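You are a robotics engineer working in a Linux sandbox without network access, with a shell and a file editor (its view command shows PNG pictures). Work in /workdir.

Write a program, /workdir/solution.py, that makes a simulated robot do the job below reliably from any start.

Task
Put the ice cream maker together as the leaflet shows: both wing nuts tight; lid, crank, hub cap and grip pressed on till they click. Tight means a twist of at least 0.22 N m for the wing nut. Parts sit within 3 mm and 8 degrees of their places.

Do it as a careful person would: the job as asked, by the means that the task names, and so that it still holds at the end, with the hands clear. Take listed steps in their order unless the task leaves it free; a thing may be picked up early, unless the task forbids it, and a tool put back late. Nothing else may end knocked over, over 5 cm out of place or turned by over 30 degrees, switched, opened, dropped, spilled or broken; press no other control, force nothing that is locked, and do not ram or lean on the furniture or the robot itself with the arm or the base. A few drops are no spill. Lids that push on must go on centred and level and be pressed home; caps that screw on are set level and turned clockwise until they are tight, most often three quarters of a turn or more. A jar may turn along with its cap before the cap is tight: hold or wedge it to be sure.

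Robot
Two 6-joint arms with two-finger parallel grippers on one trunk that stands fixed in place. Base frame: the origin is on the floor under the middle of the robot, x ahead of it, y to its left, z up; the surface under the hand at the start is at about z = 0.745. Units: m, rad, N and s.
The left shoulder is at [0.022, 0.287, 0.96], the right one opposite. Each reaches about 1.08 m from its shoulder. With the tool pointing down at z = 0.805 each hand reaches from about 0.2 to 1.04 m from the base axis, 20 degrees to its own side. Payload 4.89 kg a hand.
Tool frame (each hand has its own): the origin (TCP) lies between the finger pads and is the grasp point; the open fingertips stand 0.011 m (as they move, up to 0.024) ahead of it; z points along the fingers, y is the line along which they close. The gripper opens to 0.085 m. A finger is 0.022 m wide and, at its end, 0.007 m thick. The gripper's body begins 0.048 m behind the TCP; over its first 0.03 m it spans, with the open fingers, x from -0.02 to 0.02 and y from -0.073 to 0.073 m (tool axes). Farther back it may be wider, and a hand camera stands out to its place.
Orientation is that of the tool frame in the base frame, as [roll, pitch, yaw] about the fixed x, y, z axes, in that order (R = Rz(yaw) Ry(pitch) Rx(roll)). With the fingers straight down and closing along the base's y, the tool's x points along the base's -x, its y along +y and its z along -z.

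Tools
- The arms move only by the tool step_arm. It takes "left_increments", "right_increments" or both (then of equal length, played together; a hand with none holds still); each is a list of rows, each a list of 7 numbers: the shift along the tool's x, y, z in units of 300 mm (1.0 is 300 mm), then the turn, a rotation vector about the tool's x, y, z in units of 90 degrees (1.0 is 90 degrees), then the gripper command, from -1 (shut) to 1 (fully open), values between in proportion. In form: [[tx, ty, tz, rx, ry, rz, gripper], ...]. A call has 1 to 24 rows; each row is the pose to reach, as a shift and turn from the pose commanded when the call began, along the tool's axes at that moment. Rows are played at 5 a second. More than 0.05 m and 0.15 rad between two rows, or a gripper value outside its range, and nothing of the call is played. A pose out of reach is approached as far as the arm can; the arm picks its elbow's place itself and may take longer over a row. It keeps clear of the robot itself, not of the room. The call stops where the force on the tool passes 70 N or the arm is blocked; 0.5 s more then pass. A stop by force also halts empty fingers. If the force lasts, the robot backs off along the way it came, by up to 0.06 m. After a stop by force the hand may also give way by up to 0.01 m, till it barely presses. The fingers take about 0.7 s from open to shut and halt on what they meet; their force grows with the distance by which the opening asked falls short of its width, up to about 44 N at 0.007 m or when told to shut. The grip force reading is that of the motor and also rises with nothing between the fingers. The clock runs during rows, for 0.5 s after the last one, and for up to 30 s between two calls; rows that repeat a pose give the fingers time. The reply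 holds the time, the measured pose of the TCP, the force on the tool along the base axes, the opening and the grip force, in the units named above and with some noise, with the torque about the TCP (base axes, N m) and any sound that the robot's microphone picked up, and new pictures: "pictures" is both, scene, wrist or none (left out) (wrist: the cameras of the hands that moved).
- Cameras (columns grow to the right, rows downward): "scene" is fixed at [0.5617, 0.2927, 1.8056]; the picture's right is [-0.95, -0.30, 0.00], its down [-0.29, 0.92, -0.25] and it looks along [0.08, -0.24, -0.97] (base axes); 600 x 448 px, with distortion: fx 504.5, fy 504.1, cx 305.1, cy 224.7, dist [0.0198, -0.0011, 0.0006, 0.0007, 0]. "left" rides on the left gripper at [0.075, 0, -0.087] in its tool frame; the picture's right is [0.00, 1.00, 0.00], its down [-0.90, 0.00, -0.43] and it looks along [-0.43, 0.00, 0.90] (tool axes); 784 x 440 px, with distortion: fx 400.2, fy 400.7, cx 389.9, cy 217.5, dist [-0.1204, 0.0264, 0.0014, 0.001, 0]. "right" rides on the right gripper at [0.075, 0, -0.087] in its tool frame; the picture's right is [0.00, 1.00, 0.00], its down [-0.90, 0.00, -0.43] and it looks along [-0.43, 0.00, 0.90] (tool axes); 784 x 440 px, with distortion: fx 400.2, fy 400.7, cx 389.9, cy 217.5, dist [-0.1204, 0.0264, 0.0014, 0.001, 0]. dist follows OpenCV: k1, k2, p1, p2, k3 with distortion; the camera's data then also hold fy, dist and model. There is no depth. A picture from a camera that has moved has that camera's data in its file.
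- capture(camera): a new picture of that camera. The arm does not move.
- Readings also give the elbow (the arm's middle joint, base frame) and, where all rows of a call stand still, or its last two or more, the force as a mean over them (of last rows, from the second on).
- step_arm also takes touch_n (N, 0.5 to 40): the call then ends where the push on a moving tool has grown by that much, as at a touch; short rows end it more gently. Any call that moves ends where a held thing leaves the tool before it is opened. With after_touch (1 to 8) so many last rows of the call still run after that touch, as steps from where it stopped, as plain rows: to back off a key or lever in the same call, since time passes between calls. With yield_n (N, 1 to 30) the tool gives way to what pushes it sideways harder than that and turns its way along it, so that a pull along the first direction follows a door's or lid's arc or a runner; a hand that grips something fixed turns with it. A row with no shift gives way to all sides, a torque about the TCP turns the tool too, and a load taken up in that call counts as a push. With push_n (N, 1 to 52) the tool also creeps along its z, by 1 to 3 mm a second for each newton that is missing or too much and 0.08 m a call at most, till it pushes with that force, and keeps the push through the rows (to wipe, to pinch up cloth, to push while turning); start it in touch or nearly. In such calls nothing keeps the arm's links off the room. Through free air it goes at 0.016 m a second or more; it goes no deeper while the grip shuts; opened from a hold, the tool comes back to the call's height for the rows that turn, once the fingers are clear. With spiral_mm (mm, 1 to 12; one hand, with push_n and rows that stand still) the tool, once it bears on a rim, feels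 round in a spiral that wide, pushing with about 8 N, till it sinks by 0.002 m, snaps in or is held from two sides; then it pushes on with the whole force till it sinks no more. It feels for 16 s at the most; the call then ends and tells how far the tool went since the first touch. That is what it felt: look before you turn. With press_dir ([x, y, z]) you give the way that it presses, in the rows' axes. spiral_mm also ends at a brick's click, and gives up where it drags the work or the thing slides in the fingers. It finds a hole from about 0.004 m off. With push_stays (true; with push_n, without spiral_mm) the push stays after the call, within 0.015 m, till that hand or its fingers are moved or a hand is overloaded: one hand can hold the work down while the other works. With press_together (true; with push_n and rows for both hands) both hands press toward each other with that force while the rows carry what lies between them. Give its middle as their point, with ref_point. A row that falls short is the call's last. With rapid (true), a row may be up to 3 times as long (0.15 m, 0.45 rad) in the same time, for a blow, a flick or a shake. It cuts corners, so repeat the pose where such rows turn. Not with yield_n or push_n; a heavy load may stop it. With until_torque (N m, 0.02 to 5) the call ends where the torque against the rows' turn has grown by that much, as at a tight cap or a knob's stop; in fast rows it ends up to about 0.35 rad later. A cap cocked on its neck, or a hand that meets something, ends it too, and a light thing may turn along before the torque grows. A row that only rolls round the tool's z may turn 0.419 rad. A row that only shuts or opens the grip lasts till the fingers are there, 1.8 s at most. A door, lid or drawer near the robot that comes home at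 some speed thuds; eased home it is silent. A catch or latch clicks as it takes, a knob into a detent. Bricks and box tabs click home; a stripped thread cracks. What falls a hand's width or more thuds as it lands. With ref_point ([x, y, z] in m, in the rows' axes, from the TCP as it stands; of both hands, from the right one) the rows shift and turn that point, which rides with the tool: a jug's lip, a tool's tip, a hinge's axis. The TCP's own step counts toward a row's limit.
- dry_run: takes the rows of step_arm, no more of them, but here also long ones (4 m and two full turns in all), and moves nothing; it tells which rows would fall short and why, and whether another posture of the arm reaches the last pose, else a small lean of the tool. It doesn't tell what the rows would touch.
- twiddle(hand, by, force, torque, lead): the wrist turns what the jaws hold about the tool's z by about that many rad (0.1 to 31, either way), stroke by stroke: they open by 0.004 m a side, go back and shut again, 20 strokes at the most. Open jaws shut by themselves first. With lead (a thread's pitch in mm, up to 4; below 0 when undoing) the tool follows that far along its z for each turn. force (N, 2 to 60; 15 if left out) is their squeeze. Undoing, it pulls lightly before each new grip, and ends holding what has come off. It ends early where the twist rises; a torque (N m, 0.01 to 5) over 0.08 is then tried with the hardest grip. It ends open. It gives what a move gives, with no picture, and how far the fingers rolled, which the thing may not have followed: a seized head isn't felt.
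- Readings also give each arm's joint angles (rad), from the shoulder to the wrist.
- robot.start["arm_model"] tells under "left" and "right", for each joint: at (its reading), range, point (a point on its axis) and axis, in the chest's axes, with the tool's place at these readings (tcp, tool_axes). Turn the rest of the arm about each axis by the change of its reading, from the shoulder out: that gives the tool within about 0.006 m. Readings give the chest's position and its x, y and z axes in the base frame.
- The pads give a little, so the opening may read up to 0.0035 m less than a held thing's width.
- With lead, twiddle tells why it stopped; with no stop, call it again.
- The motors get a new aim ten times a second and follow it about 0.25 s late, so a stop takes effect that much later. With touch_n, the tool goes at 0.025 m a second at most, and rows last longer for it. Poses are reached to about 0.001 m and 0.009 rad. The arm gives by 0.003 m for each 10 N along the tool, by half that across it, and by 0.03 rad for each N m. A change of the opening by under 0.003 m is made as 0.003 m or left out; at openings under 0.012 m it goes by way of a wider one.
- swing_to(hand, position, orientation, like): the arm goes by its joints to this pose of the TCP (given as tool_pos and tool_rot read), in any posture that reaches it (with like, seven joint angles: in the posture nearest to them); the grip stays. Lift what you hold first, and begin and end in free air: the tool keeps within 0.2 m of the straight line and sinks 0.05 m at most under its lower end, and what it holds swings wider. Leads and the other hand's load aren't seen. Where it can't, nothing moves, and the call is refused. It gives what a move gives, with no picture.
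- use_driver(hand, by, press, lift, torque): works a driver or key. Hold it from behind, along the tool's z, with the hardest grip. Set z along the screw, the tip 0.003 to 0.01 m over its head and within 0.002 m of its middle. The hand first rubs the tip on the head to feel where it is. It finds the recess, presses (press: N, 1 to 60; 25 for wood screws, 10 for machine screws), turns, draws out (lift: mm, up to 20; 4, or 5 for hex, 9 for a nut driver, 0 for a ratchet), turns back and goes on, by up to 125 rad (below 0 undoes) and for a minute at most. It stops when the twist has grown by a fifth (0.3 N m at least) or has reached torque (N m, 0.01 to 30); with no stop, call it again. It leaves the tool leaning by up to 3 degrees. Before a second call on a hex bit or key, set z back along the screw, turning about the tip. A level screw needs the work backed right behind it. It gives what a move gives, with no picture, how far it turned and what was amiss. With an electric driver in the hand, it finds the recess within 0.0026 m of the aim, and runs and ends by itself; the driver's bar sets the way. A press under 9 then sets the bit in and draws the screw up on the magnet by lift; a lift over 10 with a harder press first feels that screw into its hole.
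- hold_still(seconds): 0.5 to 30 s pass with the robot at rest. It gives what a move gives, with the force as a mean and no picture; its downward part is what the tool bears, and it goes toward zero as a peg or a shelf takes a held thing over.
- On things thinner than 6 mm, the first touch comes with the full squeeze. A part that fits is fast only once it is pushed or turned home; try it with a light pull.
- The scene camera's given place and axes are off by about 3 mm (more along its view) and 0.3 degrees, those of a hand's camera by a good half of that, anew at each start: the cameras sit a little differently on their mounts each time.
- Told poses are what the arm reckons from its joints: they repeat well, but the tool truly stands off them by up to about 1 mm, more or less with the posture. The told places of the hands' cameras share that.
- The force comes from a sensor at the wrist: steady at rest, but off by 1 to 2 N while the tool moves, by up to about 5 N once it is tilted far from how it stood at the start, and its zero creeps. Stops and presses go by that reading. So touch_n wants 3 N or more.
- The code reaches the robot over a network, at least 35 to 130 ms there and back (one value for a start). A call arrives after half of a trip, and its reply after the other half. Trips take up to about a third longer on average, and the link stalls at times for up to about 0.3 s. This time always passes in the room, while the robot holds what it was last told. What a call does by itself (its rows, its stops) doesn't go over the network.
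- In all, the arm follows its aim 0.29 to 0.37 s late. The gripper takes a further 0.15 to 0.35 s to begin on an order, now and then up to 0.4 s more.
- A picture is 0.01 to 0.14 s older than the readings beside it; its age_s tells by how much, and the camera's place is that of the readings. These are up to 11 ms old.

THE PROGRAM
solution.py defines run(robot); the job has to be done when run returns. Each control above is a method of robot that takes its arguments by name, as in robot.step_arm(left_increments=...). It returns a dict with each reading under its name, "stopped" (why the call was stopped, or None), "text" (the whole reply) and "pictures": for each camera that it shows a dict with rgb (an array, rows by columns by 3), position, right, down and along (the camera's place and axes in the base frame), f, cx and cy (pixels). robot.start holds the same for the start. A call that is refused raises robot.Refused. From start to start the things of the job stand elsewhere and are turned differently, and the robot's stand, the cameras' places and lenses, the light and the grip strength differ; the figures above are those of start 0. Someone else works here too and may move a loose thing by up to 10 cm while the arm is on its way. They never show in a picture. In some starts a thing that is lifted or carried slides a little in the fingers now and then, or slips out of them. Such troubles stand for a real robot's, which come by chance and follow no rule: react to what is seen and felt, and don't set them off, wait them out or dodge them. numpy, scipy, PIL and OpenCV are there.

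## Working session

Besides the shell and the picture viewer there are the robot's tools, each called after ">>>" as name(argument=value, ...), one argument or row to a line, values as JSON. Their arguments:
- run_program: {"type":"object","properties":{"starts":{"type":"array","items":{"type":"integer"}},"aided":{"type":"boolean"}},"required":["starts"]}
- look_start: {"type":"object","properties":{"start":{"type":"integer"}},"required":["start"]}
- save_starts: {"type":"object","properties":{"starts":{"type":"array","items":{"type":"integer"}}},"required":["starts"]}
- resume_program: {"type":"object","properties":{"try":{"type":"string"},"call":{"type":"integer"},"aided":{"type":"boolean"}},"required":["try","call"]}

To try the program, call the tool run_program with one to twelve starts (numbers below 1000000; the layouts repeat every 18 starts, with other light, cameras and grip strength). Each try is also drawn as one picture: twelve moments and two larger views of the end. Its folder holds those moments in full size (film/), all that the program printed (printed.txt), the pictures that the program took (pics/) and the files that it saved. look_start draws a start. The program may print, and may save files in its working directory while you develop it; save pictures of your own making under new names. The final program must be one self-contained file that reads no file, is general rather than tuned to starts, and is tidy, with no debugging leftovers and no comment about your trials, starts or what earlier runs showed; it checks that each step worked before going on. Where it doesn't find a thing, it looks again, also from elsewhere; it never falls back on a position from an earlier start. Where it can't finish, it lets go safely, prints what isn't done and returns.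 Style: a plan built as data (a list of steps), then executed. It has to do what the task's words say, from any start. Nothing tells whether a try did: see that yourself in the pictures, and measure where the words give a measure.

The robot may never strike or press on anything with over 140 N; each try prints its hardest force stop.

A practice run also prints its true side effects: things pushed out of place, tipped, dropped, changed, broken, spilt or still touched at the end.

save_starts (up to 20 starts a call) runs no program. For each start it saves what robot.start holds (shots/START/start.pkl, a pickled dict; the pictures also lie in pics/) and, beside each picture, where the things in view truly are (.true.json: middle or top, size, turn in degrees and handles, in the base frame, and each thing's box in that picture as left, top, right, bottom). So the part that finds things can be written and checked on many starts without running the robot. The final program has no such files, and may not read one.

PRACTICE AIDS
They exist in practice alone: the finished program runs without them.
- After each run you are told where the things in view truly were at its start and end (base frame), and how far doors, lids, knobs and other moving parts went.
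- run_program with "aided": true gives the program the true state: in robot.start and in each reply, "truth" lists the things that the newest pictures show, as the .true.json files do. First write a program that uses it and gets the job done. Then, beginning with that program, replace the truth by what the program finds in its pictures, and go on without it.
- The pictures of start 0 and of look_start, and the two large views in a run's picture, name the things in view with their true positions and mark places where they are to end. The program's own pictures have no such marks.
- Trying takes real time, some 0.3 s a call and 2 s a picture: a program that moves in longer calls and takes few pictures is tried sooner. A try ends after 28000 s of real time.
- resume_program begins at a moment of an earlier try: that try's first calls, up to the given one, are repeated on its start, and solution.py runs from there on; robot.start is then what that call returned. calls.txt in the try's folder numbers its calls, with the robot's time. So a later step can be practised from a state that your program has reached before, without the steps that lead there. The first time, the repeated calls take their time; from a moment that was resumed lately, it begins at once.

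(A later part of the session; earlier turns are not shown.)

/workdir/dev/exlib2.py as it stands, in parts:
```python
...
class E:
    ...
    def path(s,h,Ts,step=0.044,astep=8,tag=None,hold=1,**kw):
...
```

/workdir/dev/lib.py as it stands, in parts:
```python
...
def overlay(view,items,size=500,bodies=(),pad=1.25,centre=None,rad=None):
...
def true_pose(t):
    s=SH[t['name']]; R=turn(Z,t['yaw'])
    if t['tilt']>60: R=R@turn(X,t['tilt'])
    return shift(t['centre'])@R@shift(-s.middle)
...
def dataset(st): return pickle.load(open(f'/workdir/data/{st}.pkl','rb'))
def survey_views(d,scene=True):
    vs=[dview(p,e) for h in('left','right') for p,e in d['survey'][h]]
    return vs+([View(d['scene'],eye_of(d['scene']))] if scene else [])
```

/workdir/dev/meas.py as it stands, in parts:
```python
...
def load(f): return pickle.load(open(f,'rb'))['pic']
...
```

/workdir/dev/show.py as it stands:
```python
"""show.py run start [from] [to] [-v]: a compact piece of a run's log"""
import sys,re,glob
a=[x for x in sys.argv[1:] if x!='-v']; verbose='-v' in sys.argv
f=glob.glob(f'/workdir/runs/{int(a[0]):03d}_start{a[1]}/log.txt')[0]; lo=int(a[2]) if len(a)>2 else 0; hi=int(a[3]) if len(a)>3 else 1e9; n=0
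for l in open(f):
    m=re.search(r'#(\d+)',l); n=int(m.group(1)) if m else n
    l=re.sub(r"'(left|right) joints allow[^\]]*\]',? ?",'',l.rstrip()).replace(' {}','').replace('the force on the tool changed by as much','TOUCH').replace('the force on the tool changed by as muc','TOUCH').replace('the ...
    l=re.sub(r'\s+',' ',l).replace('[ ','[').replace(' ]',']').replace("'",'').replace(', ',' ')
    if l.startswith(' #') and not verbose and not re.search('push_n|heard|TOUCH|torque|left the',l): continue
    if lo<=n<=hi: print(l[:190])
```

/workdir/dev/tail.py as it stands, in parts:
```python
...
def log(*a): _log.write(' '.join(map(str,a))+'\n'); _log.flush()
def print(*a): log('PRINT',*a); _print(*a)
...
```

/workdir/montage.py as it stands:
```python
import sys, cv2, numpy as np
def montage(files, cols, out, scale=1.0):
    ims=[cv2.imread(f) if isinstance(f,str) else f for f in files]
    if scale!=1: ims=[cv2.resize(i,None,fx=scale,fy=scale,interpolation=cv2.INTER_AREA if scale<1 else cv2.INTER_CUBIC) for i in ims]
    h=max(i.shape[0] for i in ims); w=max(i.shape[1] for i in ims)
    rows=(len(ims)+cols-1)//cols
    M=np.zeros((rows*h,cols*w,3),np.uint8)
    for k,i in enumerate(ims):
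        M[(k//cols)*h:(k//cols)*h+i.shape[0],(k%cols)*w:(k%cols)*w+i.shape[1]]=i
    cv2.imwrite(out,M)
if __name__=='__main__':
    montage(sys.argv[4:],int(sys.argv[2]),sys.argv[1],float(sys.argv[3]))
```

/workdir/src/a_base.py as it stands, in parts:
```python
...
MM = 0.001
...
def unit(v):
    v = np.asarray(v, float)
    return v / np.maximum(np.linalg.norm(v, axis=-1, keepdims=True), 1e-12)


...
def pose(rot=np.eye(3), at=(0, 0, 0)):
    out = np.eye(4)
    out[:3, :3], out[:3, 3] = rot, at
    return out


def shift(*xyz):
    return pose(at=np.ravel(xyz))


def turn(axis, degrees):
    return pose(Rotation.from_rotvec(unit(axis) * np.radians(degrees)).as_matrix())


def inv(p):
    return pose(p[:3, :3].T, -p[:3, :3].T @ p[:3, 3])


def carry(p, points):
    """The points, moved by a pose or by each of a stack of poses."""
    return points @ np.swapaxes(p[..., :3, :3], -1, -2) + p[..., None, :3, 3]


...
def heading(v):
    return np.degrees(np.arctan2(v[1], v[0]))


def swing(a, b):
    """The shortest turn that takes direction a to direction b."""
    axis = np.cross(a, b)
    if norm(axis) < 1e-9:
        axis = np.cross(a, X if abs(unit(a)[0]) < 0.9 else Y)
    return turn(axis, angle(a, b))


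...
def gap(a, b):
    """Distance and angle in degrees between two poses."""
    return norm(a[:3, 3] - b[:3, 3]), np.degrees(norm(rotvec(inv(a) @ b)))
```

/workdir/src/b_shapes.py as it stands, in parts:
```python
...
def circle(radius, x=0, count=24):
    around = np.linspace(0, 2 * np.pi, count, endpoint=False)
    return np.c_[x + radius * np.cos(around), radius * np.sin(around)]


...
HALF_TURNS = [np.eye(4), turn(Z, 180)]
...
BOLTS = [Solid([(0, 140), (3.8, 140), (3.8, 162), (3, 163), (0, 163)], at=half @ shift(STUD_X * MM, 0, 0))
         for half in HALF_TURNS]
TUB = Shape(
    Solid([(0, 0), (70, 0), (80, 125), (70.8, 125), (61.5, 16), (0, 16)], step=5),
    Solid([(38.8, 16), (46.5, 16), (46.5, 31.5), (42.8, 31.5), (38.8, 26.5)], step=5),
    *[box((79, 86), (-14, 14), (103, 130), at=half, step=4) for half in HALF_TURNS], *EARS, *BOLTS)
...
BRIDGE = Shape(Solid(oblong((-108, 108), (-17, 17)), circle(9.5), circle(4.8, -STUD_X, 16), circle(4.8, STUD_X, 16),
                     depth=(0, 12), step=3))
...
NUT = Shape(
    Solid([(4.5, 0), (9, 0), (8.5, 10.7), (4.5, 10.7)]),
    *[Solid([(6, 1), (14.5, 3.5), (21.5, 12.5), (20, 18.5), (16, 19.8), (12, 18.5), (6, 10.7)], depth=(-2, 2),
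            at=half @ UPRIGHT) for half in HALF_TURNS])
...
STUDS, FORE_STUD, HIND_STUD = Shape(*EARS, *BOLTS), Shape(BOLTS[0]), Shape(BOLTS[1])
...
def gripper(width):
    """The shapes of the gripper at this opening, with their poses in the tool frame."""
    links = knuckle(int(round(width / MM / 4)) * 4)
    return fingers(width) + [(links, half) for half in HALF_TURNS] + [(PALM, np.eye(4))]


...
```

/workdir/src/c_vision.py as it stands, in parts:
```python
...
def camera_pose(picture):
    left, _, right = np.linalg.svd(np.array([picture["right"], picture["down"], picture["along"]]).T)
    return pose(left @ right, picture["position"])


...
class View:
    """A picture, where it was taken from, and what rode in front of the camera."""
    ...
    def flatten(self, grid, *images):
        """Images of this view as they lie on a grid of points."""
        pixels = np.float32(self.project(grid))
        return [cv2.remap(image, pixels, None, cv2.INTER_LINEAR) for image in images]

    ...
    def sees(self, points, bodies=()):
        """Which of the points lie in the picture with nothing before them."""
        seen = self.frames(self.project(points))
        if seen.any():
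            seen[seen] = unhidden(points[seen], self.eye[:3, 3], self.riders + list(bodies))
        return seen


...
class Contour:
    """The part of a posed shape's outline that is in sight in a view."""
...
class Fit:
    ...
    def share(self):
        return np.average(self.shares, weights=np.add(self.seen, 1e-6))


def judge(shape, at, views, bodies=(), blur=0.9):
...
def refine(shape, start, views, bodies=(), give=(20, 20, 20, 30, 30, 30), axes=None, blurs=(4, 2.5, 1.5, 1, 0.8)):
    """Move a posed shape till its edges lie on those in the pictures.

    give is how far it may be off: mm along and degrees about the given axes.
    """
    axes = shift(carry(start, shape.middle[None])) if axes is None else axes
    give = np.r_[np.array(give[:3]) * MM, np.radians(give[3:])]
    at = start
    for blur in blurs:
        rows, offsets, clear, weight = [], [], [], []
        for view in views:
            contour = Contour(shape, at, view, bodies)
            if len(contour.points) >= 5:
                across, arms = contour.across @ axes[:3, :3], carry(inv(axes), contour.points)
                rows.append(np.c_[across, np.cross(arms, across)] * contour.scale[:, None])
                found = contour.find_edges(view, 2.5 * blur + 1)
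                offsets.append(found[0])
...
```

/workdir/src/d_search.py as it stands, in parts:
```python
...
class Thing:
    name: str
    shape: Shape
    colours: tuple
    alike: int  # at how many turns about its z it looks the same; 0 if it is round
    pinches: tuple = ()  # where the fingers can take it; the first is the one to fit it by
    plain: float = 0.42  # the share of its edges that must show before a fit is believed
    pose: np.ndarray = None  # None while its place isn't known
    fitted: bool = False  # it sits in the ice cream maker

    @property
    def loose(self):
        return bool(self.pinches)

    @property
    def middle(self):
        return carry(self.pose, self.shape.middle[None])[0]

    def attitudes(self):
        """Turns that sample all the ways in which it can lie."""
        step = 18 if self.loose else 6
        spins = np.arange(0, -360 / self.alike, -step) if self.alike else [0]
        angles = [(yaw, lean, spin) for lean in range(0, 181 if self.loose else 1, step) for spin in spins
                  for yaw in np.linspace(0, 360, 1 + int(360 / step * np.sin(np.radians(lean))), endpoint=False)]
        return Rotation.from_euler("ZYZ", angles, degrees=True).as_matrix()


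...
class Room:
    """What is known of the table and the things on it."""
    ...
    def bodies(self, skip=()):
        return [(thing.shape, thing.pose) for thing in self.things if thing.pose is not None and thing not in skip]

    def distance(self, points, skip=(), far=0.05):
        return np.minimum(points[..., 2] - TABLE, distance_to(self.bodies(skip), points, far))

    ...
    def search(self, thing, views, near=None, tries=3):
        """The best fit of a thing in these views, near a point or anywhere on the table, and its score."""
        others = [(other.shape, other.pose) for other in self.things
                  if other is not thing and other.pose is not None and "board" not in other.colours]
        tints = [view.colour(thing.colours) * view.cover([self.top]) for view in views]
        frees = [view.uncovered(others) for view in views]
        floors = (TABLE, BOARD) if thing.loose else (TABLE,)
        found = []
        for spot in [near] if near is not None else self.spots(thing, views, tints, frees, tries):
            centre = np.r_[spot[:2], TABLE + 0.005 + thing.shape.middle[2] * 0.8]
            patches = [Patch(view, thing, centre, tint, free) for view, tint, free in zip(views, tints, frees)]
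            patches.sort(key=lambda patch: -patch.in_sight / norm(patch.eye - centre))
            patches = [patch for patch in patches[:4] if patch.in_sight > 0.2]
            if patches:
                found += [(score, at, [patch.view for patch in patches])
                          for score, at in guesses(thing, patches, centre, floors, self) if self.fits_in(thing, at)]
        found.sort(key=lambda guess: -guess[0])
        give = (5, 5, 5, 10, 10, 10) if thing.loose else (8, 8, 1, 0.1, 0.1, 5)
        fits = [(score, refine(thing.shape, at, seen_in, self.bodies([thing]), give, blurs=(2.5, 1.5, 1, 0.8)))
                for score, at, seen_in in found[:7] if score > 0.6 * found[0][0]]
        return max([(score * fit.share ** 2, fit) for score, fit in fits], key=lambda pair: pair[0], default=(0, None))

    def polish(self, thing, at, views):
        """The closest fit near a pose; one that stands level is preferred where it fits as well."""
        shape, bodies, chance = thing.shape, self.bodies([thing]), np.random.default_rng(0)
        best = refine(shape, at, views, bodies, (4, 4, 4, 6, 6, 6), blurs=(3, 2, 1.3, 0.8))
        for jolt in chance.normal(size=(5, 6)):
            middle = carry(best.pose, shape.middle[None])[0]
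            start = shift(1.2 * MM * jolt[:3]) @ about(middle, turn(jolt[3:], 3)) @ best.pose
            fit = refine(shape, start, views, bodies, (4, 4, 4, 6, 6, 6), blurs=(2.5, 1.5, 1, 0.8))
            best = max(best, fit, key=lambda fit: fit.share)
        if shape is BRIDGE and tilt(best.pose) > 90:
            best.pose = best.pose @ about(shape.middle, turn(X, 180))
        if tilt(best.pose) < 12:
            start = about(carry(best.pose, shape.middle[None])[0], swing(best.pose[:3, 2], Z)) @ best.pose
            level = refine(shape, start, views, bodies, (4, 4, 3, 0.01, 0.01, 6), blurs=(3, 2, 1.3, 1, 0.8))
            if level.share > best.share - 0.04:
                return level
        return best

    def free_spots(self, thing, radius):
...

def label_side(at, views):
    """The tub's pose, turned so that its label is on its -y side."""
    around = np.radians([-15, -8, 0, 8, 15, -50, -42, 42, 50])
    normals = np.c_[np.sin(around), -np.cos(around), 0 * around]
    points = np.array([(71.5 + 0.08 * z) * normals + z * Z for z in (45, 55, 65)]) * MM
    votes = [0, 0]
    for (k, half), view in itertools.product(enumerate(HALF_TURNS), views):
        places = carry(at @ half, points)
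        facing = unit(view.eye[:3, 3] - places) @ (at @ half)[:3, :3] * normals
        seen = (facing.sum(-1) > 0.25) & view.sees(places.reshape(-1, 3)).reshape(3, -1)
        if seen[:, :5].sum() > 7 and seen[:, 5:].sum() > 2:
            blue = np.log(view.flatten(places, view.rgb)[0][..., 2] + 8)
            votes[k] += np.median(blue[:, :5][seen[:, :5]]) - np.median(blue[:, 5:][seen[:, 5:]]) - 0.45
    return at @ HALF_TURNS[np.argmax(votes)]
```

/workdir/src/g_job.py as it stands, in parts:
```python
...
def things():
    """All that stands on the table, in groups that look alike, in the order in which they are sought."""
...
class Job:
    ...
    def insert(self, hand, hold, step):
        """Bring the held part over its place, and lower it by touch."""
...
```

```bash
cd /workdir && sed -n '45,47p' runs/016_start66/calls.txt | cut -c1-300; python dev/show.py 16 59 -v | grep -B3 -A3 "slipped" | cut -c1-170; python dev/show.py 16 59 | grep -A12 "STEP bushing" | cut -c1-150; python dev/show.py 16 59 | grep -B8 "tub isn" | head -20| cut -c1-150
```

```text
45 89.0 s step_arm
46 90.2 s step_arm
47 92.1 s step_arm
 #47 t=91.4 l n=1 p=[783.7 499.6 849.] F=[-0.8 0.1 1.1] Mz=0.02 w=75.6 
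 #48 t=92.9 l n=4 p=[783.6 499.5 883.7] F=[-0.3 -0.4 -2.2] Mz=0.01 w=75.6 
 #49 t=95.7 l n=16 p=[741.9 307.9 1063.9] F=[-0.1 -0.2 0.3] Mz=0.01 w=0.0 the held thing left the tool; the comman {heard: thud}
PRINT can: the can slipped out of the fingers
 #50 t=97.0 l n=1 p=[741.8 308. 1064.2] F=[-0.5 -0.2 0.5] Mz=0.02 w=12.0 
 #51 t=98.7 l n=5 p=[741.8 308. 1114.4] F=[-0.5 0.0 0.3] Mz=0.0 w=12.0 
STEP can t=98.7 #51
--
 #142 t=275.3 l n=5 p=[627.9 529.2 790.6] F=[-0.5 -0.1 0.7] Mz=0.03 w=52.4 {touch_n: 6} 
 #143 t=276.8 l n=1 p=[627.8 529.1 790.7] F=[-0.4 -0.4 0.3] Mz=0.02 w=29.6 
 #144 t=278.2 l n=4 p=[627.4 529.1 825.9] F=[-0.6 0.0 -0.3] Mz=0.0 w=0.0 the held thing left the tool; the comman
PRINT lid: the lid slipped out of the fingers
 #145 t=279.4 l n=1 p=[627.4 529.1 825.9] F=[-0.1 0.1 -0.2] Mz=0.01 w=12.0 
 #146 t=281.0 l n=5 p=[627.2 528.8 875.9] F=[-0.2 -0.1 -0.8] Mz=0.03 w=12.0 
STEP lid t=281.0 #146
--
 #202 t=366.0 r n=1 p=[818.9 -190. 788.1] F=[-0.1 0.9 0.4] Mz=0.05 w=34.0 
 #203 t=367.5 r n=4 p=[819. -190. 822.9] F=[0.4 1.4 -2.4] Mz=0.0 w=34.0 
 #204 t=369.0 r n=19 p=[819.7 -190.2 959.7] F=[0.3 0.9 -0.7] Mz=0.0 w=0.0 the held thing left the tool; the comma
PRINT bridge: the bridge slipped out of the fingers
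 #205 t=370.3 r n=1 p=[819.6 -190.2 959.8] F=[0.4 1.1 -0.7] Mz=0.0 w=12.0 
 #206 t=372.0 r n=5 p=[819.4 -190.1 1009.5] F=[0.1 1.0 -0.5] Mz=-0.01 w=12.0 
STEP bridge t=372.0 #206
STEP bushing t=421.1 #235
 tub #242 True moved [-0.2 0.7 1.] 0.01
 sight #242 dasher share=0.43 [50. 46.6 31.7] seen=[51.7 46.5 42.] moved [1.3 2.3 1.7] c=[696.6 97. 852.8] yaw=170 tilt=0.1 ERR=[-0.4 0. 1.8] true yaw
 polish #248 bushing share=0.74 [73. 78.8 70.6] seen=[100. 100. 100.] c=[663.4 354.3 765.] yaw=22 tilt=0.0 ERR=[-0.6 0.3 -0.] true yaw=-113.0 tilt=0
 take #248 left bushing (0 0 16.5) open=54 cost=0.0 lean 0->0 goal tilt 0 [696.7 97.1 886.5]
 gauge #258 share=0.76 [76.4] seen=[97.8] shift [-0.3 -0.1 0.1] turn [-0.2 0. 0.] c=[697.5 96.8 961.2] yaw=35 tilt=0.5 ERR=[-0.5 -0.2 -0.8] true yaw=-
 sight #258 dasher share=0.62 [62.2] seen=[62.2] moved [-1.4 0.1 2.] c=[695.2 97.2 854.8] yaw=170 tilt=0.1 ERR=[-1.8 0.2 3.8] true yaw=-11.0 tilt=0
 #264 t=462.8 l n=5 p=[696.3 95.4 931.5] F=[-0.6 0.1 0.6] Mz=0.02 w=30.0 {touch_n: 4} TOUCH
 #265 t=468.3 l n=4 p=[695.6 93.7 920.9] F=[-0.5 0.3 1.5] Mz=0.02 w=29.6 {push_n: 10 spiral_mm: 4} it sank and bears again or is held from {the left t
 inserted h=-4.5
 tub #271 False moved [0. 0. 0.] 0.00
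 tub #275 False moved [0. 0. 0.] 0.00
 tub #279 False moved [0. 0. 0.] 0.00
 gauge #258 share=0.76 [76.4] seen=[97.8] shift [-0.3 -0.1 0.1] turn [-0.2 0. 0.] c=[697.5 96.8 961.2] yaw=35 tilt=0.5 ERR=[-0.5 -0.2 -0.8] true yaw=-
 sight #258 dasher share=0.62 [62.2] seen=[62.2] moved [-1.4 0.1 2.] c=[695.2 97.2 854.8] yaw=170 tilt=0.1 ERR=[-1.8 0.2 3.8] true yaw=-11.0 tilt=0
 #264 t=462.8 l n=5 p=[696.3 95.4 931.5] F=[-0.6 0.1 0.6] Mz=0.02 w=30.0 {touch_n: 4} TOUCH
 #265 t=468.3 l n=4 p=[695.6 93.7 920.9] F=[-0.5 0.3 1.5] Mz=0.02 w=29.6 {push_n: 10 spiral_mm: 4} it sank and bears again or is held from {the left t
 inserted h=-4.5
 tub #271 False moved [0. 0. 0.] 0.00
 tub #275 False moved [0. 0. 0.] 0.00
 tub #279 False moved [0. 0. 0.] 0.00
PRINT bushing: the tub isnt where it was
STEP first wing nut t=486.0 #281
 tub #288 False moved [0. 0. 0.] 0.00
 tub #294 False moved [0. 0. 0.] 0.00
 tub #300 False moved [0. 0. 0.] 0.00
PRINT first wing nut: the tub isnt where it was
STEP first wing nut t=511.1 #302
 tub #308 False moved [0. 0. 0.] 0.00
 tub #314 False moved [0. 0. 0.] 0.00
 tub #320 False moved [0. 0. 0.] 0.00
PRINT first wing nut: the tub isnt where it was
STEP first wing nut t=530.5 #322
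```

```bash
cd /workdir && python dev/show.py 16 55 -v | sed -n '/STEP bridge/,$p' | grep -v "^ #.*w=\(85\|58\)" | cut -c1-170; python dev/show.py 16 66 | grep survey | cut -c1-190; tail -qn1 runs/016_*/log.txt
```

```text
STEP bridge t=209.9 #126
 #127 t=213.6 l n=12 p=[499.2 518.6 1079.9] F=[0.5 -0.2 0.5] Mz=0.02 w=41.0 
 tub #133 True moved [0.2 0.1 1.] -0.27
 sight #133 tub share=0.56 [56.3 55.4 56.1] seen=[100. 100. 99.6] moved [0. -0.1 -0.6] c=[719.5 146.8 826.4] yaw=-30 tilt=0.2 ERR=[-0.5 -0.2 0.4] true yaw=-30.0 tilt=0
 polish #139 bridge share=0.64 [71.3 54.7 67.5] seen=[100. 100. 92.7] c=[869.7 -140.7 769.3] yaw=-90 tilt=0.0 ERR=[-0.3 -0.7 0.3] true yaw=-90.0 tilt=0
 take #139 right bridge (0 0 6) open=58 cost=0.5 lean 0->0 goal tilt 0 [719.5 146.9 884.9]
 #146 t=242.7 r n=1 p=[869.9 -140.4 789.5] F=[0.8 -0.1 2.1] Mz=0.02 w=33.8 
 #147 t=244.1 r n=4 p=[870.6 -140.7 824.4] F=[0.2 0.4 -0.2] Mz=-0.01 w=0.0 the held thing left the tool; the comma
PRINT bridge: the bridge slipped out of the fingers
 #148 t=245.4 r n=1 p=[870.6 -140.7 824.2] F=[0.1 0.4 -0.4] Mz=-0.01 w=12.2 
 #149 t=247.1 r n=5 p=[870.8 -140.8 874.7] F=[0.1 -0.2 -0.8] Mz=0.0 w=12.2 
STEP bridge t=247.1 #149
 #150 t=250.5 r n=13 p=[543.6 168.4 1090.7] F=[0.5 0.3 -0.7] Mz=0.02 w=12.2 
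 #152 t=253.3 r n=10 p=[713.2 -31.5 1090.5] F=[0.1 0.5 -0.2] Mz=0.01 w=12.2 
 #154 t=256.6 r n=12 p=[729.1 -30. 1090.9] F=[-0.2 0.1 -0.2] Mz=0.02 w=12.2 
 #155 t=259.8 r n=12 p=[744.6 -27.8 1091.3] F=[0.0 -0.2 -0.5] Mz=0.01 w=12.2 
 tub #156 True moved [0.9 0.5 -0.3] 0.15
 sight #156 tub share=0.48 [47.2 59.9 37.3] seen=[100. 86.9 90.6] moved [-0.8 0.1 0.1] c=[719.5 147.3 826.2] yaw=-30 tilt=0.1 ERR=[-0.5 0.3 0.2] true yaw=-30.0 tilt=0
 #157 t=264.4 r n=16 p=[822. -3.5 1023.3] F=[-0.4 0.5 -0.6] Mz=0.0 w=12.2 
 #158 t=268.1 r n=15 p=[892.2 19.5 961.3] F=[-0.1 -0.1 -0.9] Mz=0.02 w=12.2 
 #160 t=270.6 r n=8 p=[757.3 -169.8 926.8] F=[0.2 0.7 -0.2] Mz=0.01 w=12.2 
 #162 t=273.4 r n=10 p=[890. -211.9 927.8] F=[-0.3 0.2 0.0] Mz=0.01 w=12.2 
 polish #163 bridge share=0.60 [58.2 70.4 53.5] seen=[100. 78.2 100.] c=[867.8 -140. 769.7] yaw=-88 tilt=0.0 ERR=[-0.2 -0. 0.7] true yaw=-88.0 tilt=0
 take #163 right bridge (0 0 6) open=58 cost=0.5 lean 0->0 goal tilt 0 [719.5 147.4 884.7]
 #170 t=286.2 r n=1 p=[867.6 -139.7 789.8] F=[-0.4 0.4 -0.4] Mz=0.02 w=33.8 
 #171 t=287.7 r n=4 p=[867.1 -140.2 824.1] F=[0.4 0.2 -2.7] Mz=-0.01 w=33.8 
 #172 t=290.3 r n=22 p=[823.8 -68. 1004.5] F=[0.4 0.0 -0.2] Mz=0.01 w=0.0 the held thing left the tool; the comma {heard: thud}
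PRINT bridge: the bridge slipped out of the fingers
 #173 t=291.6 r n=1 p=[823.5 -67.4 1004.9] F=[0.0 0.1 -0.7] Mz=0.01 w=12.2 
 #174 t=293.3 r n=5 p=[823.3 -67.5 1054.8] F=[-0.2 -0.3 -0.4] Mz=0.0 w=12.2 
STEP bridge t=293.3 #174
 #175 t=295.9 r n=9 p=[714.2 -30. 1090.8] F=[0.2 -0.1 -0.3] Mz=0.0 w=12.2 
 #177 t=298.7 r n=10 p=[544.1 168.8 1091.6] F=[0.3 0.0 0.2] Mz=0.0 w=12.2 
 #179 t=302.0 r n=12 p=[547.3 184. 1091.] F=[-0.2 0.1 0.3] Mz=0.02 w=12.2 
 #180 t=305.1 r n=12 p=[549.8 198.4 1091.] F=[-0.2 0.4 -0.4] Mz=0.02 w=12.2 
 tub #181 True moved [0.4 -0.1 0.5] -0.22
 sight #181 tub share=0.51 [60.1 53.2 37.6] seen=[99.6 99.2 92.2] moved [-0.4 -0.4 -0.2] c=[719.5 146.7 826.5] yaw=-30 tilt=0.1 ERR=[-0.5 -0.3 0.5] true yaw=-30.0 tilt=0
 #182 t=308.5 r n=9 p=[715.8 -50.7 1108.6] F=[-0.5 -0.5 -0.8] Mz=0.01 w=12.2 
 #184 t=311.3 r n=10 p=[819.1 -143.7 1107.8] F=[0.1 0.4 -0.4] Mz=-0.01 w=12.2 
 #186 t=314.5 r n=12 p=[818.1 -143.1 1107.8] F=[0.0 0.3 -0.2] Mz=0.02 w=12.2 
 #187 t=317.6 r n=12 p=[816.6 -143.1 1107.9] F=[0.4 -0.1 -0.1] Mz=0.01 w=12.2 
 polish #188 bridge share=0.66 [72.2 47. 80.2] seen=[77.7 100. 100.] c=[831.2 -90.8 762.7] yaw=72 tilt=15.9 ERR=[1.2 0.2 -3.3] true yaw=-108.0 tilt=16
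PRINT bridge: the fingers cant get at the bridge
END t 317.6 real 443
survey t 34.6 [(leaflet [997.0 56.0 885.0]) (tub [663.0 99.0 825.0]) (right board [670.0 -191.0 758.0]) (left board [670.0 -191.0 754.0]) (bridge [770.0 -191.0 769.0]) (crank [590.0 -139.0 7
END t 317.6 real 443
END t 549.6 real 741
END t 710.4 real 1136
END t 726.0 real 1134
```

```bash
cd /workdir && cat >> dev/lib.py <<'EOF'
class Run:
    """the views of a try, by call number"""
    def __init__(s,run,st):
        s.dir=glob.glob(f'/workdir/runs/{int(run):03d}_start{st}')[0]; s.v={d['n']:d for d in pickle.load(open(s.dir+'/views.pkl','rb'))}
        s.lens={d['side']:(d['lens'],d['tuning']) for d in s.v.values()}
    def view(s,n,load=True):
        d=s.v[n]; f=glob.glob(f"{s.dir}/pics/{n:03d}_{d['side']}.png")[0]; p=json.load(open(f[:-3]+'json')); p['rgb']=cv2.imread(f)[:,:,::-1]
        tool=d['eye']@inv(d['lens']); lens,tuning=s.lens[d['side']]; S={t.name:t.shape for g in things() for t in g}
        riders=[(a,tool@b) for a,b in gripper(d['width'])]+([(S[d['load']],tool@d['held'])] if load and d['load'] else [])
        v=View(p,tool@lens,riders,tuning); v.tool=tool; return v
    def room(s,n):
        room=Room([t for g in things() for t in g]); room.top=s.v[max(s.v)]['top']; room.named={t.name:t for t in room.things}
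        for t in room.things: t.pose=s.v[n]['poses'][t.name]
        return room
    def upto(s,n,k=3): return [s.view(m) for m in sorted(s.v) if m<=n][-k:] if 0 else [s.view(m) for m in [m for m in sorted(s.v) if m<=n][-k:]]
EOF
cat > dev/a1.py <<'EOF'
from lib import *
ims=[]
r=Run(16,66); room=r.room(35); vs=r.upto(28,12); at=room.named['tub'].pose
around = np.radians([-15, -8, 0, 8, 15, -50, -42, 42, 50]); normals = np.c_[np.sin(around), -np.cos(around), 0 * around]
points = np.array([(71.5 + 0.08 * z) * normals + z * Z for z in (45, 55, 65)]) * MM
for k,half in enumerate(HALF_TURNS):
  for view in vs:
    places = carry(at @ half, points); facing = unit(view.eye[:3, 3] - places) @ (at @ half)[:3, :3] * normals
    seen = (facing.sum(-1) > 0.25) & view.sees(places.reshape(-1, 3)).reshape(3, -1)
    if seen[:, :5].sum() > 3:
        blue = np.log(view.flatten(places, view.rgb)[0][..., 2] + 8); print(k,seen[:,:5].sum(),seen[:,5:].sum(),np.median(blue[:, :5][seen[:, :5]]),np.median(blue[:, 5:][seen[:, 5:]]))
v=r.view(214,False); d=r.v[214]; ims+=[overlay(v,[(NUT,v.tool@d['held'])],450,pad=1.6)]; ims+=[overlay(v,[(BOLTS and FORE_STUD,r.room(214).named['tub'].pose)],450,pad=3)]
r=Run(16,59); room=r.room(271); vs=r.upto(271,2); tub=room.named['tub']
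f=refine(TUB,tub.pose,vs,room.bodies([tub]),(4, 4, 0.3, 0.03, 0.03, 2), tub.pose); print(f.shares,f.seen,f.pose[:3,3]-tub.pose[:3,3])
ims+=[overlay(v,[(TUB,f.pose)],450,room.bodies([tub]),pad=0.9) for v in vs]
montage(ims,4,'v/a.png')
EOF
python dev/a1.py
```

```text
Traceback (most recent call last):
  File "/workdir/dev/a1.py", line 3, in <module>
    r=Run(16,66); room=r.room(35); vs=r.upto(28,12); at=room.named['tub'].pose
                                      ~~~~~~^^^^^^^
  File "/workdir/dev/lib.py", line 49, in upto
    def upto(s,n,k=3): return [s.view(m) for m in sorted(s.v) if m<=n][-k:] if 0 else [s.view(m) for m in [m for m in sorted(s.v) if m<=n][-k:]]
                                                                                       ~~~~~~^^^
  File "/workdir/dev/lib.py", line 41, in view
    d=s.v[n]; f=glob.glob(f"{s.dir}/pics/{n:03d}_{d['side']}.png")[0]; p=json.load(open(f[:-3]+'json')); p['rgb']=cv2.imread(f)[:,:,::-1]
                ~~~~~~~~~~~~~~~~~~~~~~~~~~~~~~~~~~~~~~~~~~~~~~~~~~^^^
IndexError: list index out of range
```

View /workdir/v/a.png

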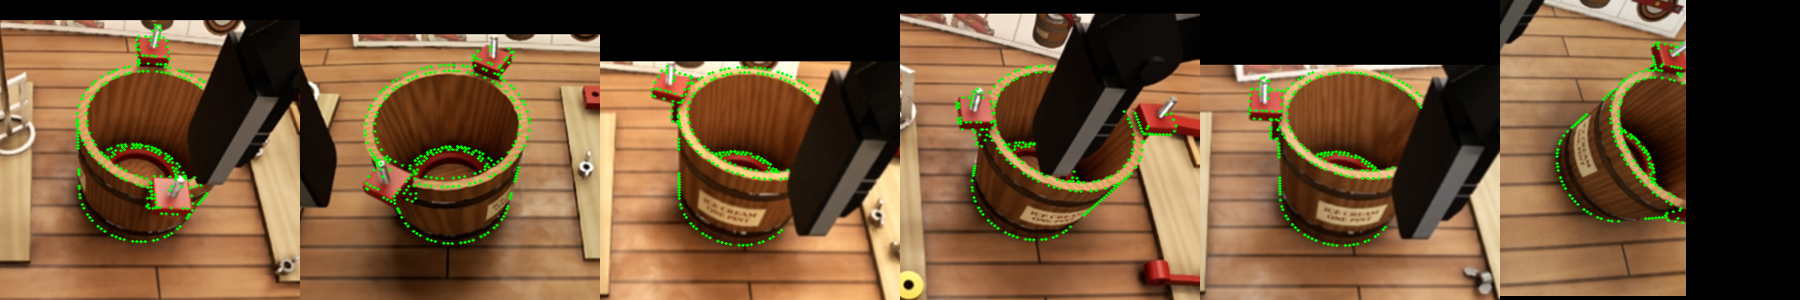

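```bash
cd /workdir && ls runs/016_start66/pics | head -8; ls runs/016_start66/pics | wc -l; ls runs/016_start66/pics | tail -2; python -c "
import pickle; v=pickle.load(open('runs/016_start66/views.pkl','rb')); print(len(v),[d['n'] for d in v][:8],v[-1]['n'])"; du -sh runs; df -h . | tail -1
```

```text
000_left.json
000_left.png
000_right.json
000_right.png
000_scene.json
000_scene.png
005_left.json
005_left.png
230
454_right.json
454_right.png
112 [4, 6, 8, 10, 12, 14, 18, 20] 408
1.4G	runs
/dev/vda        252G  3.9G   78G   5% /
```

```bash
cd /workdir && python - <<'EOF'
p='dev/lib.py'; s=open(p).read()
s=s.replace("""        s.lens={""","""        s.f=dict(zip(sorted(s.v),sorted([f for f in glob.glob(s.dir+'/pics/*.png') if '/000_' not in f and 'scene' not in f],key=lambda f:int(os.path.basename(f).split('_')[0]))))
        s.lens={""").replace("""f=glob.glob(f"{s.dir}/pics/{n:03d}_{d['side']}.png")[0];""","f=s.f[n];").replace("[s.view(m) for m in sorted(s.v) if m<=n][-k:] if 0 else ","")
open(p,'w').write(s)
EOF
python dev/a1.py
```

```text
0 12 6 3.6298013 3.322615
0 15 6 3.4965708 2.832302
1 9 0 4.871677 nan
[np.float64(0.18482539506385692), np.float64(0.3721413109488534)] [np.float64(0.524390243902439), np.float64(0.5390946502057613)] [0.0005 0.0004 0.0011]
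numpy/_core/fromnumeric.py:3860: RuntimeWarning: Mean of empty slice.
  return _methods._mean(a, axis=axis, dtype=dtype,
numpy/_core/_methods.py:144: RuntimeWarning: invalid value encountered in divide
  ret = ret.dtype.type(ret / rcount)
```

View /workdir/v/a.png

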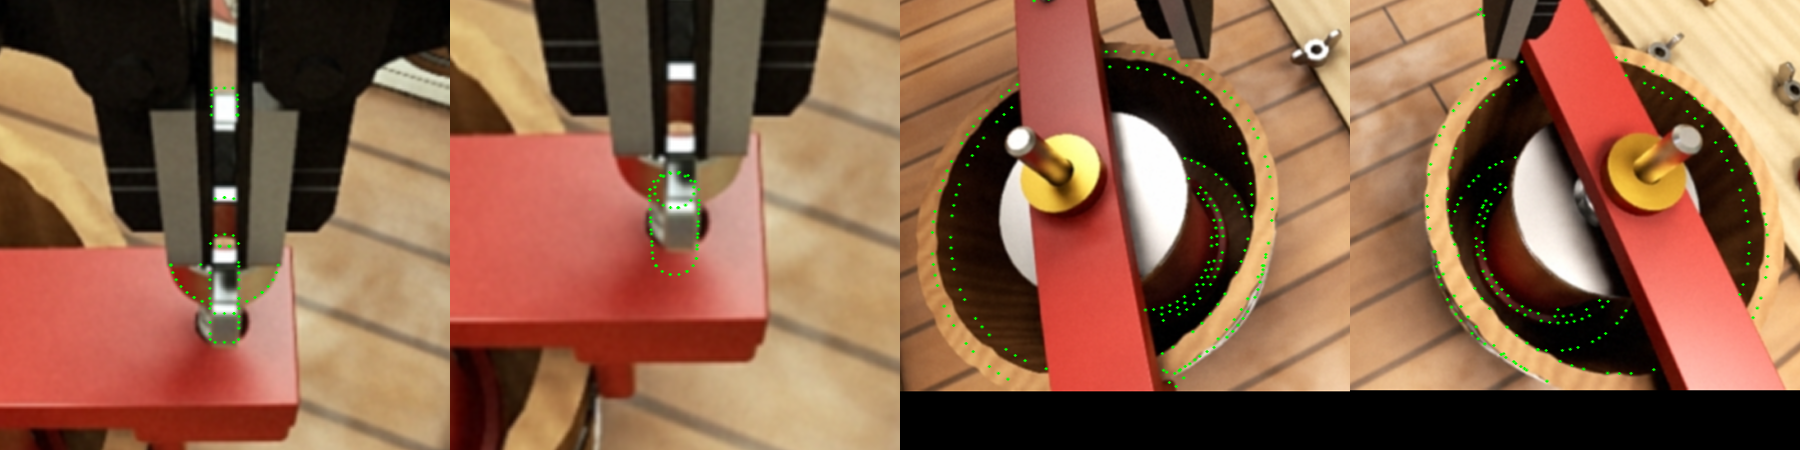

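```bash
cd /workdir && cat > dev/a1.py <<'EOF'
from lib import *
r=Run(16,59); ims=[]
for n in [m for m in sorted(r.v) if 236<m<280]:
    if r.v[n]['tool'][2,3]<0.95 or r.v[n]['load']: continue
    room=r.room(n); v=r.view(n); tub=room.named['tub']; T={t['name']:t for t in r.v[n]['truth']}
    tp=true_pose(T['ice cream maker tub']); bp=true_pose(T['freezer bridge'])
    print(n,(tub.pose-tp)[:3,3]*1000,v.eye[:3,3],judge(TUB,tp,[v],room.bodies([tub])).share.round(2),judge(BRIDGE,bp,[v],room.bodies([room.named['bridge']])).share.round(2),json.load(open(r.f[n][:-3]+'json')).get('age_s'))
    if n in(269,271):
        im=np.uint8(v.rgb[:,:,::-1]).copy()
        for s,a,c in((TUB,tp,(0,255,0)),(BRIDGE,bp,(255,255,0))):
            for p in Contour(s,a,v,[],500).pixels: cv2.circle(im,(int(p[0]*16),int(p[1]*16)),12,c,-1,cv2.LINE_AA,4)
        ims.append(im)
montage(ims,2,'v/a.png',1.2)
EOF
python dev/a1.py
```

```text
238 [-0.4553 -0.3158 -0.3142] [0.685  0.1971 1.0763] 0.53 0.59 0.036
240 [-0.4553 -0.3158 -0.3142] [0.6717 0.1077 1.1098] 0.62 0.69 0.041
242 [-0.4553 -0.3158 -0.3142] [0.6055 0.043  1.075 ] 0.46 0.6 0.034
269 [-0.6666  0.3914  0.6582] [0.6049 0.0451 1.0797] 0.45 0.62 0.035
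271 [-0.6666  0.3914  0.6582] [0.6847 0.201  1.0781] 0.55 0.4 0.028
273 [-0.6666  0.3914  0.6582] [0.6848 0.2008 1.0789] 0.57 0.62 0.043
275 [-0.6666  0.3914  0.6582] [0.6058 0.0451 1.0794] 0.5 0.64 0.036
277 [-0.6666  0.3914  0.6582] [0.6059 0.0453 1.0794] 0.49 0.64 0.055
279 [-0.6666  0.3914  0.6582] [0.6838 0.2011 1.0791] 0.55 0.5 0.048
```

View /workdir/v/a.png

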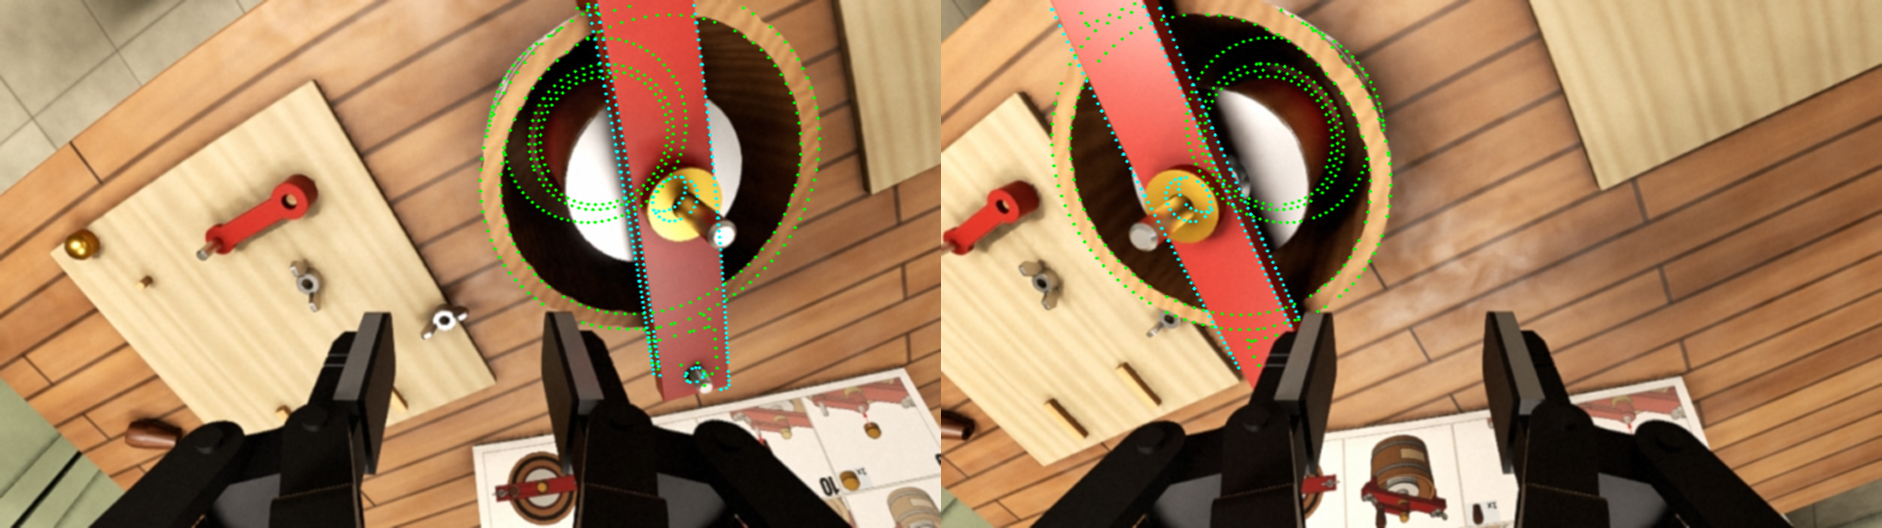

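```bash
cd /workdir && python - <<'EOF'
import sys; sys.path.insert(0,'dev')
from lib import *
r=Run(16,59); print([round(float(np.linalg.det(r.v[n]['poses']['tub'][:3,:3])),6) for n in sorted(r.v)[14::10]])
p='src/a_base.py'; s=open(p).read()
s=s.replace('''def carry(p, points):''','''def rigid(p):
    """The pose, rid of rounding errors."""
    left, _, right = np.linalg.svd(p[:3, :3])
    return pose(left @ right, p[:3, 3])


def carry(p, points):''')
s=s.replace('''def swing(a, b):''','''def level(p):
    """The pose, stood exactly upright."""
    return shift(p[:3, 3]) @ turn(Z, heading(p[:3, 0]))


def swing(a, b):''')
open(p,'w').write(s)
p='src/c_vision.py'; s=open(p).read()
s=s.replace('''    left, _, right = np.linalg.svd(np.array([picture["right"], picture["down"], picture["along"]]).T)
    return pose(left @ right, picture["position"])
''','''    return rigid(pose(np.array([picture["right"], picture["down"], picture["along"]]).T, picture["position"]))
''').replace("    axes = shift(carry(start, shape.middle[None])) if axes is None else axes","    axes = shift(carry(start, shape.middle[None])) if axes is None else rigid(axes)")
s=s.replace("    at = start\n    for blur","    at = start = rigid(start)\n    for blur")
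open(p,'w').write(s)

p='src/d_search.py'; s=open(p).read()
s=s.replace('''    fitted: bool = False  # it sits in the ice cream maker
''','''    fitted: np.ndarray = None  # its pose in the tub's frame, once it sits in the ice cream maker
''')
s=s.replace('''        others = [(other.shape, other.pose) for other in self.things
                  if other is not thing and other.pose is not None and "board" not in other.colours]
''','''        others = self.bodies([thing] + [other for other in self.things if thing.loose and "board" in other.colours])
''')
s=s.replace('''            level = refine(shape, start, views, bodies, (4, 4, 3, 0.01, 0.01, 6), blurs=(3, 2, 1.3, 1, 0.8))
            if level.share > best.share - 0.04:
                return level
        return best
''','''            flat = refine(shape, start, views, bodies, (4, 4, 3, 0.003, 0.003, 6), blurs=(3, 2, 1.3, 1, 0.8))
            best = flat if flat.share > best.share - 0.04 else best
        over = self.distance(carry(best.pose, shape.skin), [thing]).min()
        if -4 * MM < over < 2 * MM:
            best.pose = shift(0, 0, -over / 2) @ best.pose
        return best
''')
s=s[:s.index('    for (k, half), view in itertools.product')]+'''    for (k, half), view in itertools.product(enumerate(HALF_TURNS), views):
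        places = carry(at @ half, points)
        facing = np.sum(unit(view.eye[:3, 3] - places) @ (at @ half)[:3, :3] * normals, -1)
        seen = (facing > 0.3) & view.sees(places.reshape(-1, 3), bodies).reshape(facing.shape)
        if seen.sum() > 5:
            blue = view.flatten(places, view.rgb)[0][..., 2]
            blues[k].append(np.median(blue[seen]) / np.median(view.rgb[..., 2]))
    return at @ HALF_TURNS[np.argmax([np.median(side) if side else 0.6 for side in blues])]
'''
s=s.replace("def label_side(at, views):","def label_side(at, views, bodies):").replace("np.radians([-15, -8, 0, 8, 15, -50, -42, 42, 50])","np.radians([-15, -8, 0, 8, 15])").replace("    votes = [0, 0]\n","    blues = [], []\n")
s=s.replace('''so that its label is on its -y side."""''','''so that its pale label is on its -y side."""''')
open(p,'w').write(s)
EOF
cat > dev/a1.py <<'EOF'
from lib import *
src=open('src/d_search.py').read(); exec(src[src.index('def label_side'):].replace('    return at @','    print([np.round(b,2) for b in blues])\n    return at @'))
for st in list(range(36,54))+[(16,66),(16,59),(16,64),(16,55)]:
    if isinstance(st,int): d=dataset(st); vs=survey_views(d,False); T=d['truth']['ice cream maker tub']
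    else: r=Run(*st); vs=r.upto(28,12); T=[t for n in sorted(r.v)[:12] for t in r.v[n]['truth'] if 'tub' in t['name']][0]
    print(st,end=' '); at=true_pose(T); assert gap(label_side(at,vs,[]),at)[1]<1 or print('WRONG') or 1
EOF
python dev/a1.py
```

```text
[1.0, 1.0, 1.0, 1.0, 1.0, 0.999995, 0.999937, 0.989433, 0.989433, 0.989433, 0.989433]
36 [array([0.53, 0.48], dtype=float32), array([0.16, 0.14, 0.15], dtype=float32)]
37 [array([0.39, 0.56, 0.42], dtype=float32), array([0.16, 0.17], dtype=float32)]
38 [array([0.69, 0.84, 0.77, 0.73, 0.74], dtype=float32), array([], dtype=float64)]
39 [array([1.05, 0.48, 0.76], dtype=float32), array([], dtype=float64)]
40 [array([0.8 , 1.12, 0.97, 0.83, 0.84], dtype=float32), array([], dtype=float64)]
41 [array([1.04, 1.01, 0.84], dtype=float32), array([0.09, 0.16, 0.12], dtype=float32)]
42 [array([0.92, 0.66, 0.89], dtype=float32), array([], dtype=float64)]
43 [array([0.61, 0.53, 0.56], dtype=float32), array([0.07, 0.07], dtype=float32)]
44 [array([0.88, 0.86, 0.48, 0.7 ], dtype=float32), array([], dtype=float64)]
45 [array([0.73, 0.67], dtype=float32), array([0.1 , 0.12, 0.11, 0.09], dtype=float32)]
46 [array([0.84, 0.8 ], dtype=float32), array([0.17, 0.17], dtype=float32)]
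47 [array([0.7 , 1.  , 0.79, 0.66, 0.78, 0.88], dtype=float32), array([], dtype=float64)]
48 [array([1.08], dtype=float32), array([0.2 , 0.12], dtype=float32)]
49 [array([0.76, 0.58], dtype=float32), array([0.1 , 0.09, 0.09], dtype=float32)]
50 [array([1.02, 0.9 , 0.99], dtype=float32), array([], dtype=float64)]
51 [array([1.09], dtype=float32), array([], dtype=float64)]
52 [array([0.88, 0.9 , 0.78, 0.69, 0.82, 0.63], dtype=float32), array([], dtype=float64)]
53 [array([0.96, 0.77, 0.87, 1.22, 1.14, 0.87], dtype=float32), array([], dtype=float64)]
(16, 66) [array([1.07], dtype=float32), array([0.29, 0.23], dtype=float32)]
(16, 59) [array([0.73, 0.66, 0.49], dtype=float32), array([0.11, 0.24, 0.18], dtype=float32)]
(16, 64) [array([0.7, 0.7], dtype=float32), array([0.16, 0.18, 0.08], dtype=float32)]
(16, 55) [array([0.28, 0.8 , 0.36], dtype=float32), array([0.22, 0.21], dtype=float32)]
```

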